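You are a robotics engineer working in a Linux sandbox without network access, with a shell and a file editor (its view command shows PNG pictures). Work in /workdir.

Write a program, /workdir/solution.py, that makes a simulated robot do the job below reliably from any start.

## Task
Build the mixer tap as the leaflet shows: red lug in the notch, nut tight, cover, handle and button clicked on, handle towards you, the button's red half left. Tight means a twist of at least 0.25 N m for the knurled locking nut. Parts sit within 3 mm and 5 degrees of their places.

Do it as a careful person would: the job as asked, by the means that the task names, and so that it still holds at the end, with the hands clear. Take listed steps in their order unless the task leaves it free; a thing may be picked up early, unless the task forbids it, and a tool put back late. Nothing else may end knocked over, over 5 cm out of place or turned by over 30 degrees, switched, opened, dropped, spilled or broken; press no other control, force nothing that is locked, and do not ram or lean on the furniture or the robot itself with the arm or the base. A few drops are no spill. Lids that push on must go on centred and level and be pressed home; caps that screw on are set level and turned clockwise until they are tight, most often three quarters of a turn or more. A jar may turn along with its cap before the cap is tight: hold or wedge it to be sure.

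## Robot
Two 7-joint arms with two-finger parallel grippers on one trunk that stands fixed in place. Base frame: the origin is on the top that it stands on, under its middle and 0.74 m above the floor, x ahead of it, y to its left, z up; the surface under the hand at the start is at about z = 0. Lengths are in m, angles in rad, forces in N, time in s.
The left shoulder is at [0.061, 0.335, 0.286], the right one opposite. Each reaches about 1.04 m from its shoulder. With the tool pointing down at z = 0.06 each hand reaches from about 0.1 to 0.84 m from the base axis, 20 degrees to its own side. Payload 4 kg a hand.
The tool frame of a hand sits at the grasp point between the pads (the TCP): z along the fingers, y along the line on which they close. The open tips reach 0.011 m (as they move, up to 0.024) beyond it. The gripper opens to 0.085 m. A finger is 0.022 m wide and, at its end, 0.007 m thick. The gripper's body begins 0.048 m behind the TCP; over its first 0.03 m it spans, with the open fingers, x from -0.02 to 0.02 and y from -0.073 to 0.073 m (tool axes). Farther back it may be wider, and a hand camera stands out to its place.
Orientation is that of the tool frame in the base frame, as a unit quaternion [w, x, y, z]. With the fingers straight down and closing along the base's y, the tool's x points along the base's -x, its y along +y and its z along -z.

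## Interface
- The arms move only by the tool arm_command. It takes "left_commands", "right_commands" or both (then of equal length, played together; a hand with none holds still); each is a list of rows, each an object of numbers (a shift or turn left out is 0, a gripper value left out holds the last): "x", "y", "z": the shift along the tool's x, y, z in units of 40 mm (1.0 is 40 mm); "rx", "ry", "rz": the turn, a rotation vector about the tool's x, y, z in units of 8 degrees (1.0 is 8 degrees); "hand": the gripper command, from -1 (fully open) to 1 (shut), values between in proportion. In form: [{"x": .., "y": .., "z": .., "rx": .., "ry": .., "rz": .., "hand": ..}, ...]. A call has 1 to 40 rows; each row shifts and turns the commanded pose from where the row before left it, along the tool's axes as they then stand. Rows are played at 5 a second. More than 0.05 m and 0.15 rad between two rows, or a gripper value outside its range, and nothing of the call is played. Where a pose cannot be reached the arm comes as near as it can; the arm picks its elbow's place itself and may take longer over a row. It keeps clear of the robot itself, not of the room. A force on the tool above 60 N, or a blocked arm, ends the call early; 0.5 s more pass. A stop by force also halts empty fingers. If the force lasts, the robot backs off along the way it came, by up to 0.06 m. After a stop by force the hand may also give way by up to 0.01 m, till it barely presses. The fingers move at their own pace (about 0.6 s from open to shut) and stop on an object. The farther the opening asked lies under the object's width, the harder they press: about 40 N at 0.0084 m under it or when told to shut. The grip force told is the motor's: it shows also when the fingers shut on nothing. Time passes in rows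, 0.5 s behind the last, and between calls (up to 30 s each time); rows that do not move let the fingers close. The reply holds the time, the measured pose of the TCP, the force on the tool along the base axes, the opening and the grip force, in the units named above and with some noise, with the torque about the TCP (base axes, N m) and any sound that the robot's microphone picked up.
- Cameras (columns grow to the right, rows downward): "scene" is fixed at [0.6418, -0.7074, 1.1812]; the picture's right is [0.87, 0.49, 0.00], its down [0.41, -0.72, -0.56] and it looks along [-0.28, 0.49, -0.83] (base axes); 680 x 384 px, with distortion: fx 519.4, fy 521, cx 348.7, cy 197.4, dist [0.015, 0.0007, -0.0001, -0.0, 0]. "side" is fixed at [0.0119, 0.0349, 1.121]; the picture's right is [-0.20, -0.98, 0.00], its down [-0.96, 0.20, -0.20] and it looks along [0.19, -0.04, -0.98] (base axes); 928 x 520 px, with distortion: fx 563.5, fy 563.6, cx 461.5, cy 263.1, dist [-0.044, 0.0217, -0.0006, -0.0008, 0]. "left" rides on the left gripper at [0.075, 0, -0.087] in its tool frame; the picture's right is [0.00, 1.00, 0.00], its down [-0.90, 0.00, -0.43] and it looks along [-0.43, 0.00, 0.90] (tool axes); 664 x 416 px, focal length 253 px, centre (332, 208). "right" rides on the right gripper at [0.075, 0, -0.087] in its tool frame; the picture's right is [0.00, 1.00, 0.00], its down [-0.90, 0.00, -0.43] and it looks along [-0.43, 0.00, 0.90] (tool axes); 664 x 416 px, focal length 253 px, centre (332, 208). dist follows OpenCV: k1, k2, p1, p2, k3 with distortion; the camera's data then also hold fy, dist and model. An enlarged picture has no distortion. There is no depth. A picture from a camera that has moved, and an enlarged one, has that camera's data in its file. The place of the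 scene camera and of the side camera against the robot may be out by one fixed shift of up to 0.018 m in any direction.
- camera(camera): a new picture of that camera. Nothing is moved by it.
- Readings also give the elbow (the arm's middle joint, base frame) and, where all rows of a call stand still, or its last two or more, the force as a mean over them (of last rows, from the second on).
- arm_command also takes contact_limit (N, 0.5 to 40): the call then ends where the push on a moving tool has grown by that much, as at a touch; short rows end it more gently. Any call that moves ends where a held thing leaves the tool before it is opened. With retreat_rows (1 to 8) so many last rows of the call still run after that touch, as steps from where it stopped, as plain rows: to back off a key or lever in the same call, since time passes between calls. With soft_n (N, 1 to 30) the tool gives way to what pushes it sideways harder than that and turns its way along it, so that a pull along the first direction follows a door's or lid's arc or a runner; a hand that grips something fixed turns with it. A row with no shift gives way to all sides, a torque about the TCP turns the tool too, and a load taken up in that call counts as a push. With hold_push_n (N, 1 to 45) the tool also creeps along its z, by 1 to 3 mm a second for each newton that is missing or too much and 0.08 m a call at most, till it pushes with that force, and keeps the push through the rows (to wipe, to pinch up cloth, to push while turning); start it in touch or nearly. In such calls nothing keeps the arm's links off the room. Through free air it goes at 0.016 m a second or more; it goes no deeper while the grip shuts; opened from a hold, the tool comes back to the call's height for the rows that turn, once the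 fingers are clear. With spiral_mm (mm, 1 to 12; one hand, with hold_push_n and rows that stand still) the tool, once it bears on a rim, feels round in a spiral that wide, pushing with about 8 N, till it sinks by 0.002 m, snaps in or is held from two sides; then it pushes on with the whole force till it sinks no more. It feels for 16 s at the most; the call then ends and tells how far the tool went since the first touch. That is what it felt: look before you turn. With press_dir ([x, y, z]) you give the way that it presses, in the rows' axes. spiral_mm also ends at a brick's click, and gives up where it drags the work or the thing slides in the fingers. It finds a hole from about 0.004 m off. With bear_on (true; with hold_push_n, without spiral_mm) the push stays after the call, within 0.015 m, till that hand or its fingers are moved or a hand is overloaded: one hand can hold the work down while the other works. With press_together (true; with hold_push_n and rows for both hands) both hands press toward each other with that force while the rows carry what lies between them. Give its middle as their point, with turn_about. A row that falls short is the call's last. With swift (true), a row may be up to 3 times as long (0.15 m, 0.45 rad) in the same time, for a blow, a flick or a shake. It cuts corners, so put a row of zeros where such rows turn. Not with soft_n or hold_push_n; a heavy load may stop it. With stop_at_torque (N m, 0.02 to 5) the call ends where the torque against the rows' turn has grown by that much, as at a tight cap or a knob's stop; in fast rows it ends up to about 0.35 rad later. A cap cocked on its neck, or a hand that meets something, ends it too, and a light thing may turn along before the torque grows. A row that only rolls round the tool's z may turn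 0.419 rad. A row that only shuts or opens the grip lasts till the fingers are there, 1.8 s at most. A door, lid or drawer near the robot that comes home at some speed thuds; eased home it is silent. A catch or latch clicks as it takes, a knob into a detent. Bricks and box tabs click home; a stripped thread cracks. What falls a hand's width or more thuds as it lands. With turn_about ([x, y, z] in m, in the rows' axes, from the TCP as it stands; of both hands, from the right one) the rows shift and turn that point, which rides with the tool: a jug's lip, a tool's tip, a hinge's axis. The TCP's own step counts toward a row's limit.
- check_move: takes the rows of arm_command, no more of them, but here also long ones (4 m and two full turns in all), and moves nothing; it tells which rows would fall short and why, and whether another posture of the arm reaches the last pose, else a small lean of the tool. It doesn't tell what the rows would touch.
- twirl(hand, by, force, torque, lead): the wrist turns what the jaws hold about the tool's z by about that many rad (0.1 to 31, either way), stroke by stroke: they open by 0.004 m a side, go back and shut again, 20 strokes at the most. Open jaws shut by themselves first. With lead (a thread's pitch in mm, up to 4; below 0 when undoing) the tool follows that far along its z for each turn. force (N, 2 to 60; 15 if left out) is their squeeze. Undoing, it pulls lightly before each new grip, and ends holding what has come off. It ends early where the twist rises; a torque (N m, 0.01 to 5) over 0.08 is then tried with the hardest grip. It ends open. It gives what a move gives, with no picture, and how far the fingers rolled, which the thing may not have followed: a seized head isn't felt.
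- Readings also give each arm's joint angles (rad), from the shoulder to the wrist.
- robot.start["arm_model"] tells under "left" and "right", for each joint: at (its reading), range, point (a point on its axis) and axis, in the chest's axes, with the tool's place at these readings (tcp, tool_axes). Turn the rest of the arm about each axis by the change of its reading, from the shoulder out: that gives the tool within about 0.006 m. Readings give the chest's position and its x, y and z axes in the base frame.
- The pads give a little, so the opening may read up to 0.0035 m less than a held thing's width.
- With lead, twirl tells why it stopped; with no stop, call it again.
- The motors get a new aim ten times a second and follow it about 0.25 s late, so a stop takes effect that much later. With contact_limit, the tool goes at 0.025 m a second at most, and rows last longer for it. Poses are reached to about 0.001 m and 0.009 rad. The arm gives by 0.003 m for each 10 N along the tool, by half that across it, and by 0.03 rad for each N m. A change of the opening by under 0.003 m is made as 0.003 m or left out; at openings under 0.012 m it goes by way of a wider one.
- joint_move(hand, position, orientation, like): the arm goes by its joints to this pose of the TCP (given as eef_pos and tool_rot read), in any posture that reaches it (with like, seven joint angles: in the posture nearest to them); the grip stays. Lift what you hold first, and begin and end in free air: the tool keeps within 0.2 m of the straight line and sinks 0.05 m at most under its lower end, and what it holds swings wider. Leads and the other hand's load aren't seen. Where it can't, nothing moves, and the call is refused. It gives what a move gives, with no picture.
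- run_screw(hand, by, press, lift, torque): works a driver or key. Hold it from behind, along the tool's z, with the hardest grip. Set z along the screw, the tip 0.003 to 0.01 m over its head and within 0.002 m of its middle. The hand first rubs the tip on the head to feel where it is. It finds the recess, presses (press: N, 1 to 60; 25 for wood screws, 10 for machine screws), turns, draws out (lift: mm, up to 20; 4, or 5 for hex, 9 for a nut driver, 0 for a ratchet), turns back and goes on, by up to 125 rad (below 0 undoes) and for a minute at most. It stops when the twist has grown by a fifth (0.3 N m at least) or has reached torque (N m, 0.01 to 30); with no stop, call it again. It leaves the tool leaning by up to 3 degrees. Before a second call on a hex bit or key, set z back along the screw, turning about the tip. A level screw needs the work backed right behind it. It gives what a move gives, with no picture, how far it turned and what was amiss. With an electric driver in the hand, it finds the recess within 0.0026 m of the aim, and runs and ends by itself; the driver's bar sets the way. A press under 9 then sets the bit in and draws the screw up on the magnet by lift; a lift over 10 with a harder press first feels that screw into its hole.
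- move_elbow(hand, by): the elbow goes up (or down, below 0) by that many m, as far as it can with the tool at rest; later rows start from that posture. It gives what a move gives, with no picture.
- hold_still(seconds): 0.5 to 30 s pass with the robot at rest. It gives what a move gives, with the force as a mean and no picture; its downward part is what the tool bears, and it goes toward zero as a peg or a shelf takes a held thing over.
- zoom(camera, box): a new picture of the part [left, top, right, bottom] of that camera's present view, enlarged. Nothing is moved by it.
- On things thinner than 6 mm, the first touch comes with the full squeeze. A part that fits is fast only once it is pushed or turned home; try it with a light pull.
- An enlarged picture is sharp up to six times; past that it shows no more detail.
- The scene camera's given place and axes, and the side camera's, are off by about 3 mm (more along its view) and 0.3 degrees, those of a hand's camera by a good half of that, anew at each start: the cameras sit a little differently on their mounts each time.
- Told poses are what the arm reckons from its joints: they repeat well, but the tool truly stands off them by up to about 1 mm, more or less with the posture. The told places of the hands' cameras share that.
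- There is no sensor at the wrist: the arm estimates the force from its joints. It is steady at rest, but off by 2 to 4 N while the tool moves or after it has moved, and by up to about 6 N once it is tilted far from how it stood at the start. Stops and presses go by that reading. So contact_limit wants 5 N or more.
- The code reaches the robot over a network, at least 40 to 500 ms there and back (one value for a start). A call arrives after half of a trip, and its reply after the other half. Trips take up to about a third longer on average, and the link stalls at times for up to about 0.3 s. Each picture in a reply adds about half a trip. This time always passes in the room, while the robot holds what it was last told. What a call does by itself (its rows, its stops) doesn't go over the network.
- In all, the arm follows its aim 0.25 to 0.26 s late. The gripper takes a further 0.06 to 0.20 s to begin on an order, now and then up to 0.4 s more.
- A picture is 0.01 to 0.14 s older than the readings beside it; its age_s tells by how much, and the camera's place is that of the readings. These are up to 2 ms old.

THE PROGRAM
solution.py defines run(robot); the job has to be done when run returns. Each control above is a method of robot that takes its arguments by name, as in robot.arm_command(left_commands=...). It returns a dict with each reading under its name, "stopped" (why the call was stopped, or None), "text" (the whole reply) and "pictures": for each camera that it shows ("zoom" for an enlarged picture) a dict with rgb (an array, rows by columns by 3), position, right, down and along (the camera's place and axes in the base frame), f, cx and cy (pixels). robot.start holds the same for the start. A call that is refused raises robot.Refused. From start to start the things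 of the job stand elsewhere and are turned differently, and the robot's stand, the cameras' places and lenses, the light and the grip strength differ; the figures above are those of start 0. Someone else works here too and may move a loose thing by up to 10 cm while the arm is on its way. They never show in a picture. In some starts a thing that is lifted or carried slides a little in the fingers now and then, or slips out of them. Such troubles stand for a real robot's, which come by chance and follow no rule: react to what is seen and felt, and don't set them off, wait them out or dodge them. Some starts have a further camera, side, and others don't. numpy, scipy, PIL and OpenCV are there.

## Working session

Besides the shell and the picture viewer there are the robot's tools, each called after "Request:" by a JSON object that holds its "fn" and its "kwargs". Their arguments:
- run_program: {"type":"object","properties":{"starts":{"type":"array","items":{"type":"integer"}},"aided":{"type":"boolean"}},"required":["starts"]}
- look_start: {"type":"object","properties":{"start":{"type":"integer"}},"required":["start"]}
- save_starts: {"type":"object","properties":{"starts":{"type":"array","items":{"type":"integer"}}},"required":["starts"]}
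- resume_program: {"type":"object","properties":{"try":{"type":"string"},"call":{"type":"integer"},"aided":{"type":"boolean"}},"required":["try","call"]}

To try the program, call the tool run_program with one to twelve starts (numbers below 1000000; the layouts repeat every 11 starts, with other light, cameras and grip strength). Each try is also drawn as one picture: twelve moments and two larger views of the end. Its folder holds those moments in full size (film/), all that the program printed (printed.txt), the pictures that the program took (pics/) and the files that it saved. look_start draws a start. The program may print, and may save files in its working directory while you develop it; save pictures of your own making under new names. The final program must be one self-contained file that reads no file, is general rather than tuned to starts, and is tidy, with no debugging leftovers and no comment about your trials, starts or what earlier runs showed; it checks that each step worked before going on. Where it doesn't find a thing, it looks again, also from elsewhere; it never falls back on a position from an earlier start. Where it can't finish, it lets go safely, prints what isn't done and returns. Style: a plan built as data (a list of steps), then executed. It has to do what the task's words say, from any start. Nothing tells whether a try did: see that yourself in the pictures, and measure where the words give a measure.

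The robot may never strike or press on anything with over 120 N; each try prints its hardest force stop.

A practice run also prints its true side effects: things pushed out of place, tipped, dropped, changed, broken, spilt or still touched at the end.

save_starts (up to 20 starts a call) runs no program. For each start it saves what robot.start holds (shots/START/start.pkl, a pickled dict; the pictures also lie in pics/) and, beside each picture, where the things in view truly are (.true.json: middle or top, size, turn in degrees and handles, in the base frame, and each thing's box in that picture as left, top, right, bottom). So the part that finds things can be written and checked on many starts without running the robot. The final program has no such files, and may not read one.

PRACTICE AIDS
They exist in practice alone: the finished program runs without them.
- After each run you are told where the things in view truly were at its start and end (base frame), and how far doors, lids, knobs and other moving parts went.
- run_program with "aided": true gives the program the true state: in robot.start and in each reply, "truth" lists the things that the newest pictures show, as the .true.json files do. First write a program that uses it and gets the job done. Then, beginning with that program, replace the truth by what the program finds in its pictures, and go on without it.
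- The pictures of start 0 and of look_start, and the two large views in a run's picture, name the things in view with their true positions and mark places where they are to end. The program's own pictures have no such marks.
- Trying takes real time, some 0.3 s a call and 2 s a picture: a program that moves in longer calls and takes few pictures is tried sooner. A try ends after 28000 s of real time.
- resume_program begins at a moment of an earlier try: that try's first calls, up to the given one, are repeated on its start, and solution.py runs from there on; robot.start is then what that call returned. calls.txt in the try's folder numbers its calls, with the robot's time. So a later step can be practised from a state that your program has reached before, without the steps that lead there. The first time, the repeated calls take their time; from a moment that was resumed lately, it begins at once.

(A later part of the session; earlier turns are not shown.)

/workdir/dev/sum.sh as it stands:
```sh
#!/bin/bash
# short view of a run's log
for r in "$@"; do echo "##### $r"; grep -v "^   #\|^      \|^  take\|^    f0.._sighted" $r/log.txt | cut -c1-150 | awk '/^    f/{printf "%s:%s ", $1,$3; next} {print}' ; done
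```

```bash
cd /workdir && wc -l src/*.py dev/*.py && cat dev/z1.py && dev/sum.sh runs/035_start40 | tail -40
```

```text
   113 src/10_head.py
    64 src/15_colour.py
   192 src/20_vision.py
   279 src/30_parts.py
   218 src/40_arm.py
   115 src/50_room.py
    62 src/60_mover.py
   217 src/70_scout.py
   144 src/80_hands.py
   175 src/85_job.py
    55 src/90_plan.py
    57 dev/base0.py
    17 dev/dbg.py
    33 dev/e2.py
    20 dev/e3.py
     4 dev/ed.py
    53 dev/explore1.py
    12 dev/g1.py
    12 dev/g2.py
    47 dev/geo.py
    95 dev/hooks.py
    30 dev/lib.py
    18 dev/mont.py
    13 dev/o1.py
    16 dev/o2.py
    13 dev/off.py
    32 dev/prof.py
     8 dev/t1.py
     5 dev/t10.py
    47 dev/t11.py
    31 dev/t12.py
    11 dev/t13.py
    11 dev/t14.py
    11 dev/t15.py
    14 dev/t16.py
     6 dev/t2.py
    17 dev/t3.py
    30 dev/t4.py
    18 dev/t5.py
    26 dev/t6.py
    14 dev/t7.py
    15 dev/t8.py
     8 dev/t9.py
    24 dev/x1.py
    35 dev/x2.py
    73 dev/x3.py
    17 dev/x4.py
    23 dev/x5.py
    74 dev/xlib.py
    23 dev/y1.py
    16 dev/y2.py
    19 dev/y3.py
     9 dev/z1.py
  2691 total
quick();STOP=3;ATTEMPTS=1
_offer=Job.offer
def _o(self,part):
    place=_offer(self,part);a=(START*0.618%1)*2*np.pi;out=heading(self.load.arm.pose)+np.pi/2
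    out=unit((self.load.arm.pose - place)[:3, 3] * [1, 1, 0]);e=spin(2,a)@out*0.8*MM
    print('error out/side',round(0.8*np.cos(a),1),round(0.8*np.sin(a),1),'held side',round(np.arctan2(out[1],out[0])/DEG))
    return frame(e)@place
Job.offer=_o
Job.tamp=lambda s,p:print(s.inspect(p),ps(p.pose))
##### runs/035_start40
=== 0 quick (call 0, t 0, real 1)
=== 1 tap body measured (call 0, t 0, real 2)
  calib left [ 0.3  0.3 -1.6  1.1  0.1  0. ] xyz [179.28 103.97  -0.33] head 134.9 z [0. 0.]
  calib right [-0.8 -1.5 -3.3 -0.9  1.8  0.9] xyz [180.34 102.3   -0.26] head 134.9 z [0. 0.]
=== 2 gasket on the body (call 29, t 46, real 25)
f011_lying_gasket:0.00 f012_lying_gasket:0.88 f013_still_gasket:0.76 f014_gripped_gasket:0.68 f015_gripped_gasket:0.70 !! error out/side -0.1 -0.8 held side -60
  lower to 114.0 -> 116.1
f016_seated_gasket:0.88   inspect gasket 78.7 mm 0.0 deg
!! (np.float64(78.71389667047173), np.float64(0.0)) xyz [179.09 103.51 108.39] head 136.0 z [-12.6  17. ]
=== 3 plinth ring on the gasket (call 58, t 92, real 54)
=== 4 lower slide ring on (call 58, t 92, real 54)
=== 5 room made for the spout (call 58, t 92, real 54)
=== 6 spout on (call 58, t 92, real 54)
=== 7 upper slide ring on (call 58, t 92, real 54)
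=== 8 cartridge in, its red lug in the notch (call 58, t 92, real 54)
=== 9 nut tight (call 58, t 92, real 55)
=== 10 spout towards the robot (call 58, t 92, real 55)
=== 11 dome cover clicked on (call 58, t 92, real 55)
=== 12 handle clicked on, towards the robot (call 58, t 92, real 55)
=== 13 button clicked on, red half left (call 58, t 92, real 55)
=== 14 hands clear (call 58, t 92, real 55)
!! The tap is built.
```

```bash
cd /workdir && cat src/10_head.py src/15_colour.py src/20_vision.py
```

```text
"""Builds the mixer tap of the leaflet with two arms and their hand cameras.

Poses are 4x4 matrices in the base frame. A part's own frame has its origin in the middle of its
underside, z along its axis and x towards its mark: the lug, the spout's nose, the lever, the red half.
"""
from dataclasses import dataclass, replace
from functools import cached_property
from itertools import product

import cv2
import numpy as np
from scipy.optimize import least_squares
from scipy.spatial.transform import Rotation

MM = 1e-3
DEG = np.pi / 180
UP = np.array([0.0, 0.0, 1.0])


class Setback(Exception):
    """A move or a check failed; the step may be tried again."""


class Dropped(Setback):
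    """The part isn't in the fingers any more."""


class Missing(Setback):
    """A thing wasn't seen from anywhere."""


# ---------------------------------------------------------------- geometry

def frame(position=(0, 0, 0), rotation=np.eye(3)):
    pose = np.eye(4)
    pose[:3, :3], pose[:3, 3] = rotation, position
    return pose


def twist(six):
    """The pose for a shift (first three values) and a rotation vector (last three)."""
    return frame(six[:3], Rotation.from_rotvec(six[3:]).as_matrix())


def spin(axis, angle):
    """Rotation matrices about axis 0, 1 or 2, for one angle or an array of them."""
    angle = np.asarray(angle, float)
    i, j = (axis + 1) % 3, (axis + 2) % 3
    matrix = np.zeros(angle.shape + (3, 3))
    matrix[..., axis, axis] = 1
    matrix[..., i, i] = matrix[..., j, j] = np.cos(angle)
    matrix[..., j, i], matrix[..., i, j] = np.sin(angle), -np.sin(angle)
    return matrix


def turned(angle, axis=2):
    return frame(rotation=spin(axis, angle))


def raised(pose, height):
    return frame(UP * height) @ pose


def at_least(poses, height):
    lifted = np.array(poses)
    lifted[..., 2, 3] = np.maximum(lifted[..., 2, 3], height)
    return lifted


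def carried(pose, points):
    return np.atleast_2d(points) @ np.swapaxes(pose[..., :3, :3], -1, -2) + pose[..., None, :3, 3]


def unit(vectors):
    return vectors / np.maximum(np.linalg.norm(vectors, axis=-1, keepdims=True), 1e-12)


def wrapped(angle, period=2 * np.pi):
    return (angle + period / 2) % period - period / 2


def heading(pose):
    return np.arctan2(pose[1, 0], pose[0, 0])


def tilt(pose):
    return np.arccos(np.clip(pose[2, 2], -1, 1))


def apart(a, b):
    """Distance and angle between two poses."""
    return np.linalg.norm(a[:3, 3] - b[:3, 3]), Rotation.from_matrix(a[:3, :3].T @ b[:3, :3]).magnitude()


def halfway(a, b):
    return frame((a[:3, 3] + b[:3, 3]) / 2, Rotation.from_matrix([a[:3, :3], b[:3, :3]]).mean().as_matrix())


def circle(radius, height=0.0, count=72):
    angles = np.linspace(0, 2 * np.pi, count, endpoint=False)
    return np.column_stack([radius * np.cos(angles), radius * np.sin(angles), np.full(count, height)])


def hand_down(position, yaw, pitch=0.0, roll=0.0):
    """The tool pointing down, its camera on the side given by yaw; pitch leans the wrist away from that side."""
    return frame(position, spin(2, yaw) @ np.diag([1.0, -1.0, -1.0]) @ spin(1, pitch) @ spin(0, roll))


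def grid(*values):
    """Every combination of the values, one array for each."""
    return [axis.ravel() for axis in np.meshgrid(*values, indexing="ij")]


# ---------------------------------------------------------------- colours

TABLE_COLOUR = np.array([84.0, 100.0, 89.5])


def hues(colours):
    """By how much green outweighs red, and blue (log ratios)."""
    logs = np.log(colours + 4)
    return logs[..., 1] - logs[..., 0], logs[..., 1] - logs[..., 2]


def ramp(values, zero, one):
    return np.clip((values - zero) / (one - zero), 0, 1)


def colour_gain(rgb, otherwise):
    """The gain that gives the green table its standard colour, if enough of it is in the picture."""
    smooth = cv2.GaussianBlur(rgb.astype(np.float32), (0, 0), 1.5)
    a, b = hues(smooth)
    green = (a > 0) & (b > 0) & (a + b > 0.23) & (a + b < 0.6) & (smooth[..., 1] > 45)
    return TABLE_COLOUR / np.median(smooth[green], axis=0) if green.mean() > 0.1 else otherwise


def table(colours):
    a, b = hues(colours)
    return ramp(np.hypot(np.minimum(a - 0.17, (a - 0.17) / 2), (b - 0.11) / 1.5), 0.11, 0.06) * ramp(b, 0.03, 0.06)


def steel(colours):
    a, b = hues(colours)
    return ramp(np.hypot(a, b / 1.5), 0.25, 0.15) * (1 - table(colours)) * (colours[..., 1] > 0)


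def white(colours):
    return steel(colours) * ramp(colours[..., 1], 90, 140)


def black(colours):
    return steel(colours) * ramp(colours[..., 1], 110, 80)


def brass(colours):
    a, b = hues(colours)
    return ramp(b, 0.06, 0.2) * ramp(a, 0.12, 0.04)


def wood(colours):
    a, b = hues(colours)
    return ramp(b, 0.04, 0.14) * ramp(a, -0.03, -0.15)


def no_wood(colours):
    return 1 - wood(colours)


def red(colours):
    a, b = hues(colours)
    return ramp(-a - np.maximum(b, 0), 0.1, 0.5)


def blue(colours):
    return ramp(-hues(colours)[1], 0.05, 0.3)


# ---------------------------------------------------------------- pictures and edge fitting

ALL, NEAR, FAR = 0, 0.2, -0.6      # arcs of a circle, by the cosine of their ends' angle from the camera's side


@dataclass(frozen=True)
class Outline:
    """The edges that a thing shows from above, in its own frame and in mm."""
    circles: tuple = ()     # radius, height and the arc that shows
    rods: tuple = ()        # radius and end points of cylinders, which show their silhouettes
    lines: tuple = ()       # pairs of end points

    def seen_from(self, eye):
        """Points on the edges and their tangents, for a camera at eye."""
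        points, tangents = [], []
        for radius, height, side in self.circles:
            ring = circle(radius * MM, height * MM, int(np.clip(3.5 * radius, 24, 84)))
            ring = ring[np.sign(side) * (unit(ring[:, :2]) @ unit(eye[:2])) >= abs(side)]
            points.append(ring)
            tangents.append(unit(np.cross(UP, ring)))
        lines = [np.array(line) * MM for line in self.lines]
        for radius, *ends in self.rods:
            ends = np.array(ends) * MM
            axis = unit(ends[1] - ends[0])
            sight = eye - ends[0] - axis * ((eye - ends[0]) @ axis)
            share = radius * MM / np.linalg.norm(sight)
            for sign in (-1, 1) if share < 0.5 else ():
                normal = share * unit(sight) + sign * np.sqrt(1 - share ** 2) * np.cross(axis, unit(sight))
                lines.append(ends + radius * MM * normal)
        for start, end in lines:
            count = int(np.clip(np.linalg.norm(end - start) / MM, 4, 30))
            points.append(np.linspace(start, end, count))
            tangents.append(np.tile(unit(end - start), (count, 1)))
        return np.vstack(points), np.vstack(tangents)


class View:
    """An undistorted picture and the pose of the camera that took it."""

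    def __init__(self, rgb, pose, f, centre):
        self.rgb, self.pose, self.f, self.centre = rgb, pose, f, np.array(centre, float)
        self.eye, self.size = pose[:3, 3], np.array(rgb.shape[1::-1])

    @classmethod
    def of(cls, picture, mount, gain):
        axes = Rotation.from_matrix(np.column_stack([picture[key] for key in ("right", "down", "along")]))
        pose = frame(picture["position"], axes.as_matrix()) @ twist(mount)
        return cls((picture["rgb"] * gain).astype(np.float32), pose, picture["f"], (picture["cx"], picture["cy"]))

    @classmethod
    def from_above(cls, views, pixel=MM):
        """Joins pictures from one place into one that looks straight down, where level circles are round."""
        eye = views[0].eye
        half = int(1.3 * eye[2] / pixel)
        whole = cls(np.zeros((2 * half, 2 * half, 3), np.float32), hand_down(eye, 0), eye[2] / pixel, (half, half))
        for view in views:
            warp = view.lens @ view.pose[:3, :3].T @ whole.pose[:3, :3] @ np.linalg.inv(whole.lens)
            cv2.warpPerspective(view.rgb, warp, whole.rgb.shape[:2], whole.rgb,
                                cv2.INTER_LINEAR | cv2.WARP_INVERSE_MAP, cv2.BORDER_TRANSPARENT)
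        return whole

    @property
    def lens(self):
        return np.array([[self.f, 0, self.centre[0]], [0, self.f, self.centre[1]], [0, 0, 1]])

    def project(self, points):
        local = (np.asarray(points) - self.eye) @ self.pose[:3, :3]
        return self.centre + self.f * local[..., :2] / np.maximum(local[..., 2:], 1e-3)

    def ray(self, pixels):
        flat = (np.asarray(pixels, float) - self.centre) / self.f
        return np.concatenate([flat, np.ones(flat.shape[:-1] + (1,))], axis=-1) @ self.pose[:3, :3].T

    def on_level(self, pixels, height):
        rays = self.ray(pixels)
        return self.eye + rays * (height - self.eye[2]) / rays[..., 2:]

    def holds(self, pixels, margin=2):
        return np.all((pixels >= margin) & (pixels < self.size - margin), axis=-1)

    def sample(self, image, pixels):
        flat = np.asarray(pixels, np.float32).reshape(-1, np.shape(pixels)[-2], 2)
        values = cv2.remap(image, flat, None, cv2.INTER_LINEAR)
        return values.reshape(np.shape(pixels)[:-1] + image.shape[2:])

    def colours(self, points):
        return self.sample(self.smooth, self.project(points))

    @cached_property
    def smooth(self):
        return cv2.GaussianBlur(self.rgb, (0, 0), 1.0)

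    @cached_property
    def bare(self):
        return table(self.smooth)

    @cached_property
    def slopes(self):
        """The colour gradients along the columns and rows, in units of the picture's grain."""
        level = np.sqrt(self.smooth + 8)
        across, down = cv2.Sobel(level, cv2.CV_32F, 1, 0), cv2.Sobel(level, cv2.CV_32F, 0, 1)
        size = np.sqrt((across ** 2 + down ** 2).sum(-1))
        grain = max(np.percentile(size[size > 0], 35), 0.1)
        return across / grain, down / grain

    @cached_property
    def directions(self):
        """Cosine and sine of twice the edge direction, fading to zero where there is no edge."""
        across, down = self.slopes
        xx, yy, xy = (across ** 2).sum(-1), (down ** 2).sum(-1), (across * down).sum(-1)
        return cv2.GaussianBlur(np.dstack([xx - yy, 2 * xy]) / (xx + yy + 16)[..., None], (0, 0), 0.8)

    def passes(self, points, tube):
        """Whether the lines of sight to the points miss an upright tube, given as x, y, top and radius."""
        rays = self.eye - points
        below = (tube[2] - points[:, 2]) / rays[:, 2]
        nearest = np.clip(((tube[:2] - points[:, :2]) * rays[:, :2]).sum(1) / (rays[:, :2] ** 2).sum(1), 0, below)
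        return (below < 0) | (np.linalg.norm((points + nearest[:, None] * rays)[:, :2] - tube[:2], axis=1) > tube[3])

    def trace(self, outline, pose, tube=None):
        """The outline's points in view, their pixels, the normals there, and how many points aren't behind the tube."""
        points, tangents = outline.seen_from(np.linalg.solve(pose, np.append(self.eye, 1))[:3])
        points = carried(pose, points)
        pixels = self.project(points)
        along = unit(self.project(points + tangents @ pose[:3, :3].T * 1e-4) - pixels)
        unhidden = np.ones(len(points), bool) if tube is None else self.passes(points, tube)
        shown = self.holds(pixels) & unhidden
        return points[shown], pixels[shown], along[shown, ::-1] * [1, -1], unhidden.sum()

    def nearest_edges(self, pixels, normals, span):
        """For each pixel, the offset along its normal to the likeliest edge, and the trust in it (0 to 1)."""
        steps = np.arange(-span - 0.5, span + 1, 0.5)
        probes = pixels[:, None] + steps[:, None] * normals[:, None]
        across, down = (self.sample(slope, probes) for slope in self.slopes)
        nx, ny = normals[:, None, :1], normals[:, None, 1:]
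        strength = np.linalg.norm(across * nx + down * ny, axis=-1)
        sideways = np.linalg.norm(down * nx - across * ny, axis=-1)
        before, middle, after = strength[:, :-2], strength[:, 1:-1], strength[:, 2:]
        trust = (middle >= before) * (middle > after) * middle ** 2 / (middle ** 2 + 4 * sideways[:, 1:-1] ** 2 + 9)
        best = np.arange(len(pixels)), np.argmax(trust * np.exp(-0.5 * (steps[1:-1] / span) ** 2), axis=1)
        bend = np.minimum(before[best] - 2 * middle[best] + after[best], -1e-6)
        return steps[1:-1][best[1]] + np.clip(0.25 * (before[best] - after[best]) / bend, -0.5, 0.5), trust[best]


def scan(view, outline, guesses, reach, level=True, tube=None):
    """The guess, shifted by up to reach across the line of sight (or on its level), that best meets the edges."""
    distance = np.linalg.norm(guesses[0][:3, 3] - view.eye)
    span = int(np.ceil(reach * view.f / distance))
    padded = cv2.copyMakeBorder(view.directions, *[span + 1] * 4, cv2.BORDER_CONSTANT)
    windows = np.lib.stride_tricks.sliding_window_view(padded[1:, 1:], (2 * span + 1,) * 2, axis=(0, 1))
    best = (-np.inf, guesses[0])
    for guess in guesses:
        points, pixels, normals, count = view.trace(outline, guess, tube)
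        if len(points) < 10:
            continue
        doubled = np.column_stack([normals[:, 0] ** 2 - normals[:, 1] ** 2, 2 * normals[:, 0] * normals[:, 1]])
        score = np.zeros(windows.shape[3:], np.float32)
        for (column, row), (cosine, sine) in zip(np.round(pixels).astype(int), doubled.tolist()):
            score += cosine * windows[row, column, 0] + sine * windows[row, column, 1]
        _, top, _, where = cv2.minMaxLoc(score / count)
        if top > best[0]:
            middle = points.mean(0)
            pixel = view.project(middle) + np.array(where) - span
            moved = (view.on_level(pixel, middle[2]) if level
                     else view.eye + view.ray(pixel) * ((middle - view.eye) @ view.pose[:3, 2]))
            best = (top, frame(moved - middle) @ guess)
    return best[1]


def refine(view, outline, pose, doubt, tube=None, axes=np.eye(3)):
    """Fits the pose to the edges; doubt holds the spread of its shift along the axes and of its turn about them.

    Returns the pose and the share of the outline that lies on an edge.
    """
    both = np.kron(np.eye(2), axes)
    stiffness, change = both @ np.diag(1 / np.asarray(doubt, float) ** 2) @ both.T, np.zeros(6)
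    for span in (4, 4, 3, 3, 2, 2, 2, 1.5):
        points, pixels, normals, _ = view.trace(outline, pose, tube)
        if len(points) < 10:
            return pose, 0.0
        offsets, trust = view.nearest_edges(pixels, normals, span)
        pivot = points.mean(0)
        pull = np.stack([((view.project(points + step) - pixels) * normals).sum(-1) / 1e-5
                         for step in np.eye(3) * 1e-5], axis=-1)
        rows = np.hstack([pull, np.cross(points - pivot, pull)])
        weighted = rows.T * (trust / (1 + (3 * offsets / span) ** 2))
        step = np.linalg.solve(weighted @ rows + stiffness, weighted @ offsets - stiffness @ change)
        change += step
        pose = frame(pivot) @ twist(step) @ frame(-pivot) @ pose
    return pose, float(np.mean(trust * (np.abs(offsets) < 1.2)))
```

```bash
cd /workdir && cat src/30_parts.py src/40_arm.py
```

```text
# ---------------------------------------------------------------- the parts

def ring(radius, height):
    return circle(radius, height, 24)


def bar(start, end):
    return np.linspace(start, end, 24)


def mirrored(start, end):
    """A line and its mirror image on the part's other side."""
    return (start, end), (np.multiply(start, (1, -1, 1)), np.multiply(end, (1, -1, 1)))


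def rectangle(x, y, height):
    """The sides of a level rectangle, short of its corners."""
    return (*mirrored((-0.85 * x, y, height), (0.85 * x, y, height)),
            *(((end, -0.85 * y, height), (end, 0.85 * y, height)) for end in (x, -x)))


def sectors(middles, reach):
    return tuple(middle + turn for middle in middles for turn in range(-reach, reach + 1, 15))


@dataclass(frozen=True)
class Grip:
    """A way to hold a part; lengths are in mm, angles in degrees."""
    width: float
    tips: float                         # height of the fingers' lowest corner in the part's frame
    turns: tuple = tuple(range(0, 360, 15))
    lean: float = 24
    lean_cost: float = 3                # for each radian
    offset: float = 0                   # of the TCP from the part's axis, along the line of closing
    ahead: float = 0                    # of the TCP from the part's axis, along the part's x
    play: float = 16                    # how much wider the fingers come and go
    felt: bool = False                  # a thin part: the tips first touch what it lies on
    rolls: bool = False                 # the part may roll between the pads, and the hand's camera can see it
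    outline: Outline = None             # what still shows truly, if the fingers hide edges or are mirrored in them

    @property
    def opening(self):
        return (self.width + self.play) * MM

    def poses(self):
        """Tool poses in the part's frame, and the lean of each."""
        turns, leans = grid(np.array(self.turns) * DEG, np.unique(np.linspace(-self.lean, self.lean, 7)) * DEG)
        to_low_corner = 17 * np.sin(leans) * self.felt
        heights = self.tips + (11 - np.abs(to_low_corner)) * np.abs(np.sin(leans))
        return np.array([hand_down(np.array([self.ahead, 0, height]) * MM, turn, lean)
                         @ frame((aside * MM, self.offset * MM, -tip_reach(self.width * MM)))
                         for turn, lean, aside, height in zip(turns, leans, to_low_corner, heights)]), leans


@dataclass(frozen=True, eq=False)
class Kind:
    """How one sort of part looks and is held when it lies in one way; lengths are in mm and in its own frame."""
    name: str
    radius: float
    height: float
    outline: Outline
    paints: tuple                       # colour tests, each with the points at which it holds
    grip: Grip = None
    steering: Grip = None               # for turning it on the tap, if that isn't done by the same grip
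    marks: tuple = ()                   # paints that tell which way the part is turned
    limb: tuple = ()                    # balls that cover what stands out from the round body
    rise: float = 0                     # of its origin above the table
    tip: float = 0                      # degrees by which its x dips
    ground: tuple = ()                  # paints of what it lies on

    @property
    def top(self):
        return np.array([0, 0, self.outline.circles[0][1] * MM])

    @property
    def stance(self):
        return frame(UP * self.rise * MM, spin(1, self.tip * DEG))

    @property
    def limb_balls(self):
        return np.reshape(self.limb, (-1, 4)) * MM


def on_rest(kind, grip):
    """The thin ring as it lies on the rest's two rails, its x along them."""
    beside = np.vstack([bar((-32, y, -14), (32, y, -14)) for y in (-30, 30)])
    return replace(kind, rise=14, grip=grip, ground=((wood, ring(8, 0)), (no_wood, beside)))


RAILS = Outline(lines=tuple(line for y in (11, 16) for line in mirrored((-45, y, 0), (45, y, 0))))
BLOCK = Outline(lines=rectangle(54.5, 74.5, 30))
BODY = Kind("tap body", 20.6, 118,
            Outline(((19.45, 118, ALL), (18.1, 118, ALL), (17.1, 117, ALL), (20.45, 116.4, ALL), (20.6, 106, NEAR))),
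            ((brass, ring(18.8, 118)), (brass, ring(9, 118))))
GASKET = Kind("gasket", 28, 4, Outline(((28, 4, ALL), (22.3, 4, ALL), (21.05, 2.8, ALL), (28, 0, NEAR))),
              ((black, ring(25, 4)),), Grip(9, 0, lean_cost=12, offset=23, play=8, felt=True),
              ground=((no_wood, ring(8, 4)),))
PLINTH = Kind("plinth ring", 29, 13, Outline(((26, 13, ALL), (21.1, 13, ALL), (29, 10.1, ALL))),
              ((steel, ring(23.5, 13)),), Grip(58, 1.2), ground=((no_wood, ring(8, 13)),))
SLIDE = Kind("slide ring", 26, 4.5, Outline(((26, 4.5, ALL), (22.3, 4.5, ALL), (21.05, 3.3, ALL), (26, 0, NEAR))),
             ((white, ring(24, 4.5)),), Grip(52, 0, felt=True), ground=((no_wood, ring(8, 4)),))
SPOUT = Kind("spout", 26, 50, Outline(((26.2, 50, ALL), (21.2, 50, ALL)), rods=((8.5, (37, 0, 27), (130, 0, 54.5)),)),
             ((steel, ring(23.5, 50)),), Grip(52, 20, sectors((0, 180), 30), lean=30),
             steering=Grip(21, 30, (0, 180), ahead=85), marks=((steel, bar((45, 0, 33), (130, 0, 57))),),
             limb=(*np.linspace((40, 0, 28, 10), (160, 0, 63, 10), 8), (169, 0, 56, 10), (169, 0, 41, 10)),
             rise=0.5, tip=1)
BARREL = Outline(((12, 54.6, NEAR), (10.8, 55.8, NEAR), (16.5, 40, NEAR), (12, 40, NEAR)),
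                 ((16.5, (0, 0, 3), (0, 0, 39)), (12, (0, 0, 41), (0, 0, 54))))
CARTRIDGE = Kind("cartridge", 16.5, 72,
                 Outline(((12, 55, ALL), *BARREL.circles[2:]), BARREL.rods, rectangle(4.45, 4.45, 71.2)),
                 ((white, ring(9, 56)), (blue, ring(14.5, 40))),
                 Grip(9, 57, (0, 90, 180, 270), lean=36, outline=BARREL),
                 marks=((red, bar((18.2, -3.5, 40), (18.2, 3.5, 40))),))
NUT = Kind("nut", 24.8, 15, Outline(((23.8, 15, ALL), (13, 15, ALL), (24.8, 14, ALL))),
           ((brass, ring(18.5, 15)),), Grip(49.6, 2.5, lean=30))
DOME = Kind("dome cover", 28.8, 24.5, Outline(((26.5, 20.5, ALL), (13.4, 24.5, ALL))),
            ((steel, ring(19, 23.5)),), Grip(57.6, 2.5))
LEVER = mirrored((25, 7.15, 18.7), (80, 7.15, 30.7))
HANDLE = Kind("handle", 20, 28, Outline(((19.5, 20.5, ALL), (4, 27.1, ALL)), lines=LEVER),
              ((steel, ring(12, 22)), (white, ring(1.5, 28))),
              Grip(40, 3.5, sectors((0, 180), 30), lean=30, rolls=True,
                   outline=Outline(((4, 27.1, ALL), (4, 22, NEAR), (19.1, 21.1, FAR), (20, 0.7, NEAR)),
                                   ((4, (0, 0, 22), (0, 0, 27)),), LEVER)),
              marks=((steel, bar((28, 0, 20), (82, 0, 32))),),
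              limb=tuple(np.linspace((28, 0, 16, 8), (82, 0, 28, 8), 5)))
BUTTON = Kind("button", 10, 11.5,
              Outline(((8.3, 11.5, ALL), (10, 9.5, ALL), (10, 0, NEAR)), lines=(((0, -7, 11.5), (0, 7, 11.5)),)),
              ((lambda c: red(c) + blue(c), ring(5, 11.5)),), Grip(20, 1.5, rolls=True),
              marks=((red, bar((3, -6, 11.5), (3, 6, 11.5))), (blue, bar((-3, -6, 11.5), (-3, 6, 11.5)))))
KINDS = (BODY, GASKET, on_rest(GASKET, GASKET.grip), PLINTH, SLIDE, on_rest(SLIDE, Grip(52, -6, sectors((0, 180), 15))),
         SPOUT, replace(SPOUT, rise=5.4, tip=12.3), CARTRIDGE, NUT, DOME, HANDLE, BUTTON)


# ---------------------------------------------------------------- finding the parts in pictures

@dataclass
class Sighting:
    kind: Kind
    pose: np.ndarray
    score: float
    eye: np.ndarray

    @property
    def top(self):
        return carried(self.pose, self.kind.top)[0]

    def miss(self, points):
        """By how much the line of sight misses the nearest of the points."""
        return np.linalg.norm(np.cross(points - self.eye, unit(self.top - self.eye)), axis=-1).min()


def painted(view, paints, poses):
    """How well the picture's colours agree with the paints, from 0 to 1, for a pose or an array of poses."""
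    agreement = 1.0
    for test, points in paints:
        colours = view.colours(carried(poses, points * MM))
        shown = colours[..., 1] > 0
        agreement = agreement * (test(colours) * shown).sum(-1) / np.maximum(shown.sum(-1), len(points) / 3)
    return agreement


def turns_of(view, kind, pose, paints):
    """The pose turned about the vertical in the ways that suit the paints; a mark out of sight faces away."""
    pivot, angles = carried(pose, kind.top)[0], np.arange(0, 360, 3) * DEG
    poses = np.array([frame(pivot) @ turned(angle) @ frame(-pivot) @ pose for angle in angles])
    agreement = painted(view, paints, poses)
    if agreement.max() < 0.15:
        agreement = poses[:, :2, 0] @ unit((pivot - view.eye)[:2])
    best = np.argsort(-agreement)[:90 if kind.limb else 30]
    return poses[best[agreement[best] >= (0.6 if kind.limb else 0.85) * agreement.max()]]


def lying(view, kind, guess, reach):
    """Fits a part that lies within reach of the guess, turned any way."""
    pose = scan(view, Outline(kind.outline.circles), [guess], reach)
    if kind.marks:
        pose = scan(view, kind.outline, turns_of(view, kind, pose, kind.marks), 2 * MM)
    elif kind.rise:
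        pose = frame(pose[:3, 3], scan(view, RAILS, turns_of(view, kind, pose, kind.ground), 7 * MM)[:3, :3])
    rocking = 0.02 if kind.tip else 1e-4
    pose, quality = refine(view, kind.outline, pose, (3 * MM, 3 * MM, 0.3 * MM, rocking, rocking, 0.05))
    paints = kind.paints + kind.ground + (kind.marks if kind.limb else ())
    return Sighting(kind, pose, quality * painted(view, paints, pose), view.eye)


def round_spots(view, kind, count=7):
    """Poses at which a view from above shows circles as large as the kind's first two, with table around them."""
    top = carried(kind.stance, kind.top)[0]
    scale = view.f / (view.eye[2] - top[2]) * MM
    radii = [radius * scale for radius, _, side in kind.outline.circles[:2] if side == ALL]
    half = int(max(radii)) + 3
    across, down = np.meshgrid(*[np.arange(-half, half + 1.0)] * 2)
    distance, angle = np.hypot(across, down), np.arctan2(down, across)
    band = sum(np.exp(-0.5 * (distance - radius) ** 2) for radius in radii)
    response = sum(cv2.filter2D(view.directions[..., axis], -1, band * wave(2 * angle) / band.sum())
                   for axis, wave in enumerate((np.cos, np.sin)))
    response *= ramp(cv2.blur(view.bare, (220, 220)), 0.03, 0.15)
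    for _ in range(count):
        _, strength, _, pixel = cv2.minMaxLoc(response)
        if strength > 0.15:
            yield frame(view.on_level(pixel, top[2]) - top) @ kind.stance
        cv2.circle(response, pixel, 12, 0, -1)


def sightings(view, names):
    found = [lying(view, kind, guess, 2 * MM) for kind in KINDS if kind.name in names
             for guess in round_spots(view, kind)]
    return [sighting for sighting in found if sighting.score > 0.2]


def agreed(found, names):
    """At most one sighting for each entry of names: those that most views agree on, no two on the same spot."""
    groups = []
    for sighting in sorted(found, key=lambda each: -each.score):
        group = next((group for group in groups if group[0].kind is sighting.kind
                      and np.linalg.norm(group[0].top - sighting.top) < 14 * MM), None)
        if group is None:
            groups.append([sighting])
        elif all(other.eye is not sighting.eye for other in group):
            group.append(sighting)
    names, chosen = list(names), []
    for group in sorted(groups, key=lambda group: -sum(each.score ** 2 for each in group)):
        best = group[0]
        if best.kind.name in names and best.score > 0.35 and all(best.miss(other.top) > 18 * MM for other in chosen):
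            names.remove(best.kind.name)
            chosen.append(best)
    return chosen


def sighted(view, kind, guess, reach):
    """Fits an upright part at close range, where its size tells how far away it is."""
    away = unit(carried(guess, kind.top)[0] - view.eye)
    guesses = [frame(away * depth) @ guess for depth in np.arange(-reach, reach, 1.5 * MM)]
    pose = scan(view, kind.outline, guesses, reach, level=False)
    return refine(view, kind.outline, pose, (5 * MM, 5 * MM, 5 * MM, 1e-5, 1e-5, 1e-5))


def gripped(view, kind, expected, tool):
    """Fits a part between the fingers: it may have slid along their pads, or turned on them."""
    outline, axes, rolls = kind.grip.outline or kind.outline, tool[:3, :3], kind.grip.rolls
    pivot = tool[:3, 3] + axes[:, 2] * (tip_reach(kind.grip.width * MM) - 7 * MM)
    doubt, fits = (2 * MM, 2 * MM, 2 * MM, 0.003, 0.03, 0.03 if rolls else 1e-4), []
    for lean in 0, -3, 3, -7, 7, -12, 12:
        tipped = twist(np.append([0, 0, 0], axes[:, 1] * lean * DEG)) @ frame(-pivot) @ expected
        guesses = [frame(pivot + unit(pivot - view.eye) * depth * MM) @ tipped for depth in (0, -2, 2, -4, 4, -7, 7)]
        pose = scan(view, replace(outline, lines=()), guesses, 8 * MM, level=False)
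        if rolls:
            pose = scan(view, outline, [pose @ turned(angle * DEG) for angle in range(-16, 17, 2)], 0.5 * MM, level=False)
        fits.append(refine(view, outline, pose, doubt, axes=axes))
    fits.append(refine(view, outline, expected, doubt, axes=axes))
    return max(fits, key=lambda fit: fit[1] - 0.6 * apart(fit[0], expected)[1])


def seated(view, kind, expected, reach):
    """Fits a part on the tap's axis, up to reach above its place, where it may also hang aslant or on the rim."""
    tube = np.append(expected[:2, 3], [BODY.height * MM, 20.5 * MM])
    level = [raised(expected, height) for height in np.arange(-3 * MM, reach, 1.5 * MM)]
    aslant = [guess @ twist((0, 0, 0, *turn)) for guess in level[3::2] for turn in circle(9 * DEG, count=8)]
    hooked = [raised(expected, tube[2] - tube[3] * np.tan(slope) - expected[2, 3]) @ twist((0, 0, 0, *turn))
              for slope in np.array([14, 19, 24, 29]) * DEG for turn in circle(slope, count=24)]
    fits = []
    for guesses in level[:8], level + aslant, hooked:
        pose = scan(view, Outline(kind.outline.circles), guesses, (0.7 + 1.5 * (guesses is hooked)) * MM, tube=tube)
        if kind.marks:
            pose = scan(view, kind.outline, turns_of(view, kind, pose, kind.marks), 0.5 * MM, tube=tube)
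        rocking, aside = 0.01 + tilt(pose) / 4, (0.3 + 2 * tilt(pose)) * MM
        fits.append(refine(view, kind.outline, pose, (aside, aside, 2 * MM, rocking, rocking, 0.05), tube))
        if fits[0][1] > 0.5:
            break
    return max(fits, key=lambda fit: fit[1])


def swivelled(view, kind, expected):
    """Fits the heading of a part of which only the limb shows."""
    outline = replace(kind.outline, circles=())
    pose = scan(view, outline, [expected @ turned(angle) for angle in np.arange(0, 360, 0.5) * DEG], 0.2 * MM)
    return pose, refine(view, outline, pose, (MM, MM, MM, 0.01, 0.01, 0.01))[1]


# ---------------------------------------------------------------- arms

CAMERA = frame((0.075, 0, -0.087), np.column_stack([(0, 1, 0), (-0.903, 0, -0.4297), (-0.4297, 0, 0.903)]))
CAMERA_F, CAMERA_SIZE = 252.7, np.array([664, 416])
FULL_OPENING = 0.085
NO_BALLS = np.zeros((0, 4))
SWIVELS = np.array([0.0, 0.45, -0.45, 0.9, -0.9])


def tip_reach(opening):
    """How far the finger tips stand beyond the TCP; they swing forward as they close."""
    return np.sqrt(0.0575 ** 2 - (opening / 2 - 0.0055) ** 2) - 0.033


def balls(places, radius):
    places = np.asarray(places, float)
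    return np.concatenate([places, np.broadcast_to(radius, places.shape[:-1])[..., None]], axis=-1)


def carried_balls(pose, local):
    return balls(carried(pose, local[:, :3]), local[:, 3])


def hand_balls(opening):
    """Balls (x, y, z, radius) in the tool frame that cover the fingers, the camera and the wrist."""
    tip, pad = tip_reach(opening) / MM, opening / 2 / MM
    finger = [(x, pad + 3.5, tip - back, 4) for x in (-7, 0, 7) for back in (4, 13)]
    finger += [(0, pad + 10, tip - 29, 11), (0, pad + 14, tip - 47, 15), (0, 43 + pad / 4, -63, 20), (0, 18, -66, 20)]
    rest = [(0, 0, -100, 40), (0, 0, -140, 46), (0, 0, -195, 46), (0, 0, -250, 48), (0, 0, -310, 55),
            (75, 0, -87, 27), (58, 22, -150, 28), (58, -22, -150, 28)]
    return np.vstack([finger, np.multiply(finger, (1, -1, 1, 1)), rest]) * MM


class Arm:
    """One arm: its kinematics, its moves and its camera."""

    def __init__(self, robot, name, readings):
        self.robot, self.name, self.readings = robot, name, readings
        self.aim, self.mount, self.tap = self.pose, np.zeros(6), None
        self.loaded, self.cargo, self.clicks = False, NO_BALLS, 0
        self.gain = colour_gain(robot.start["pictures"][name]["rgb"], np.ones(3))
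        model = robot.start["arm_model"][name]
        points, axes = np.array(model["point"] + [model["tcp"]]), unit(np.array(model["axis"]))
        for joint, angle in enumerate(model["at"]):
            undo = Rotation.from_rotvec(-angle * axes[joint])
            points[joint + 1:] = undo.apply(points[joint + 1:] - points[joint]) + points[joint]
            axes[joint + 1:] = axes[joint + 1:] @ undo.as_matrix().T
        self.signs, self.range = np.round(axes.sum(1)), np.array(model["range"])
        self.shoulder = np.append(points[0, :2], points[1, 2]) + readings["chest position"]
        self.lengths = np.diff(points[[1, 3, 5, 7], 2])

    def reading(self, name):
        return np.array(self.readings[f"{self.name}_{name}"], float)

    @property
    def pose(self):
        return frame(self.reading("eef_pos"), Rotation.from_quat(np.roll(self.reading("tool_rot"), -1)).as_matrix())

    @property
    def opening(self):
        return float(self.reading("gripper_width"))

    @property
    def joints(self):
        return self.reading("joint angles")

    def chain(self, joints):
        """Elbow, wrist and tool pose for joint angles."""
        angles, rotation, place, places = joints * self.signs, np.eye(3), self.shoulder, []
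        for link, length in enumerate(self.lengths):
            rotation = rotation @ spin(2, angles[..., 2 * link]) @ spin(1, angles[..., 2 * link + 1])
            place = place + length * rotation[..., 2]
            places.append(place)
        tool = np.zeros(place.shape[:-1] + (4, 4))
        tool[..., :3, :3], tool[..., :3, 3], tool[..., 3, 3] = rotation @ spin(2, angles[..., 6] + np.pi), place, 1
        return places[0], places[1], tool

    def link_balls(self, joints):
        """Balls (x, y, z, radius) along the upper arm and the forearm."""
        elbow, wrist, _ = self.chain(joints)
        places = [self.shoulder + (elbow - self.shoulder) * share for share in (0.4, 0.6, 0.8, 1)]
        places += [elbow + (wrist - elbow) * share for share in (0.25, 0.5, 0.75)]
        return balls(np.stack(places, axis=-2), 0.06)

    def all_balls(self, joints):
        hand = carried_balls(self.chain(joints)[2], np.vstack([hand_balls(self.opening), self.cargo]))
        return np.concatenate([self.link_balls(joints), hand], axis=-2)

    def solve(self, poses, swivel):
        """Joint angles for poses at a swivel of the upper arm, and how far they stay from the joints' ends."""
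        upper, fore, hand = self.lengths
        x, y, z = np.moveaxis(poses[..., :3, 3] - hand * poses[..., :3, 2] - self.shoulder, -1, 0)
        bend = np.arccos(np.clip((x * x + y * y + z * z - upper ** 2 - fore ** 2) / (2 * upper * fore), -1, 1))
        out, along = fore * np.sin(bend), upper + fore * np.cos(bend)
        square = x * x + y * y - (out * np.sin(swivel)) ** 2
        ahead = np.sqrt(np.maximum(square, 0))
        pan = wrapped(np.arctan2(y, x) - np.arctan2(out * np.sin(swivel), ahead))
        lift = np.arctan2(ahead, z) - np.arctan2(out * np.cos(swivel), along)
        forearm = spin(2, pan) @ spin(1, lift) @ spin(2, swivel) @ spin(1, bend)
        rest = np.swapaxes(forearm, -1, -2) @ poses[..., :3, :3] @ spin(2, np.pi)
        side = np.where(rest[..., 0, 2] < 0, -1, 1)
        joints = self.signs * np.stack(np.broadcast_arrays(
            pan, lift, swivel, bend, np.arctan2(side * rest[..., 1, 2], side * rest[..., 0, 2]),
            side * np.arccos(np.clip(rest[..., 2, 2], -1, 1)),
            np.arctan2(side * rest[..., 2, 1], -side * rest[..., 2, 0])), axis=-1)
        slack = np.minimum(joints - self.range[:, 0], self.range[:, 1] - joints).min(-1)
        return joints, np.where(square > 0, np.minimum(slack, bend - 0.25), -1)

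    def overhead(self, poses, height):
        """The poses raised to the height, and drawn towards the shoulder where they would be out of reach."""
        lifted = at_least(poses, height)
        wrist = lifted[..., :3, 3] - self.lengths[2] * lifted[..., :3, 2] - self.shoulder
        reach = np.sqrt(np.maximum((self.lengths[:2].sum() - 0.02) ** 2 - wrist[..., 2:] ** 2, 0))
        beyond = np.linalg.norm(wrist[..., :2], axis=-1, keepdims=True) - reach
        lifted[..., :2, 3] -= unit(wrist[..., :2]) * np.clip(beyond, 0, 0.1)
        return lifted

    def call(self, control, **arguments):
        reply = getattr(self.robot, control)(**arguments)
        self.readings.update(reply)
        self.clicks += any(word in str(reply.get("heard")) for word in ("snap", "click"))
        if self.loaded and "left the tool" in (reply["stopped"] or ""):
            self.aim = self.pose
            raise Dropped("the part slipped out of the fingers")
        return reply

    @staticmethod
    def rows(start, goal, step, angle_step=0.14):
        """Rows of arm_command that lead from the start straight to the goal."""
        distance, angle = apart(start, goal)
        count = max(1, int(np.ceil(max(distance / step, angle / angle_step))))
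        turn = Rotation.from_matrix(start[:3, :3].T @ goal[:3, :3]).as_rotvec() / count
        shift = start[:3, :3].T @ (goal[:3, 3] - start[:3, 3]) / count
        return [dict(zip(("x", "y", "z", "rx", "ry", "rz"),
                         np.append(Rotation.from_rotvec(-row * turn).apply(shift) / 0.04, turn / (8 * DEG)).tolist()))
                for row in range(count)]

    def play(self, rows, **options):
        return self.call("arm_command", **{f"{self.name}_commands": rows}, **options)

    def line(self, goal, step=0.035, **options):
        """Moves straight to the goal; returns why the move stopped early, or None."""
        step = max(step, apart(self.aim, goal)[0] / 39.5)
        stopped = self.play(self.rows(self.aim, goal, step), **options)["stopped"]
        distance, angle = apart(self.pose, goal)
        short = not options and (distance > 4 * MM or angle > 2 * DEG)
        self.aim = self.pose if stopped or short else goal
        return stopped or ("the arm fell short" if short else None)

    def move(self, goal, **options):
        stopped = self.line(goal, **options)
        if stopped:
            raise Setback(stopped)

    def check(self, poses):
        """The robot's verdict on the straight ways from pose to pose."""
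        rows = [row for start, goal in zip([self.aim, *poses], poses) for row in self.rows(start, goal, 4, 7)]
        return self.robot.check_move(**{f"{self.name}_commands": rows})["text"]

    def settle(self, goal):
        """Goes to the goal and takes out the error that the readings show."""
        self.move(goal, step=0.02)
        for _ in range(2):
            distance, angle = apart(self.pose, goal)
            if distance < 0.8 * MM and angle < 0.6 * DEG:
                break
            self.line(halfway(self.aim, goal @ np.linalg.inv(self.pose) @ self.aim))

    def swing(self, goal, joints):
        """Goes to the goal by the joints; tells whether the robot took the order."""
        quaternion = np.roll(Rotation.from_matrix(goal[:3, :3]).as_quat(), 1)
        try:
            stopped = self.call("joint_move", hand=self.name, position=goal[:3, 3].tolist(),
                                orientation=quaternion.tolist(), like=np.asarray(joints).tolist())["stopped"]
        except self.robot.Refused:
            return False
        self.aim = self.pose if stopped else goal
        return True

    def feel_round(self, force):
        """Presses down in a small spiral, till what the hand holds sinks in."""
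        self.play([{"z": 0.0}] * 2, hold_push_n=force, spiral_mm=4, press_dir=(-self.aim[2, :3]).tolist())
        self.aim = self.pose

    def twirl(self, angle, pitch, torque):
        """Screws on what is between the fingers; returns why that ended, or None if it keeps turning."""
        stopped = None
        while angle > 0 and not stopped:
            stopped = self.call("twirl", hand=self.name, by=15, lead=pitch, torque=torque)["stopped"]
            self.aim, angle = self.pose, angle - 15
        return stopped

    def set_opening(self, opening):
        self.play([{"hand": float(np.clip(1 - 2 * opening / FULL_OPENING, -1, 1))}])

    def picture(self):
        picture = self.robot.camera(camera=self.name)["pictures"][self.name]
        self.gain = colour_gain(picture["rgb"], self.gain)
        return View.of(picture, self.mount, self.gain)

    def enlarged(self, middle, half):
        middle = np.clip(middle, half, CAMERA_SIZE - half)
        box = np.round(np.append(middle - half, middle + half)).astype(int).tolist()
        return View.of(self.robot.zoom(camera=self.name, box=box)["pictures"]["zoom"], self.mount, self.gain)

    def tiles(self):
        """Enlarged pictures that together cover the view above the fingers' joints."""
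        return [self.enlarged(CAMERA_SIZE * middle, CAMERA_SIZE * 0.175)
                for middle in product((0.175, 0.5, 0.825), (0.175, 0.5))]

    def zoom(self, point, radius):
        """An enlarged picture of the ball of this radius around the point."""
        local = np.linalg.solve(self.pose @ CAMERA, np.append(point, 1))[:3]
        middle = CAMERA_SIZE / 2 + CAMERA_F * local[:2] / local[2]
        half = CAMERA_SIZE / 2 * np.clip(CAMERA_F * radius * np.linalg.norm(local) / local[2] ** 2 / 208, 1 / 6, 1)
        return self.enlarged(middle, half)
```

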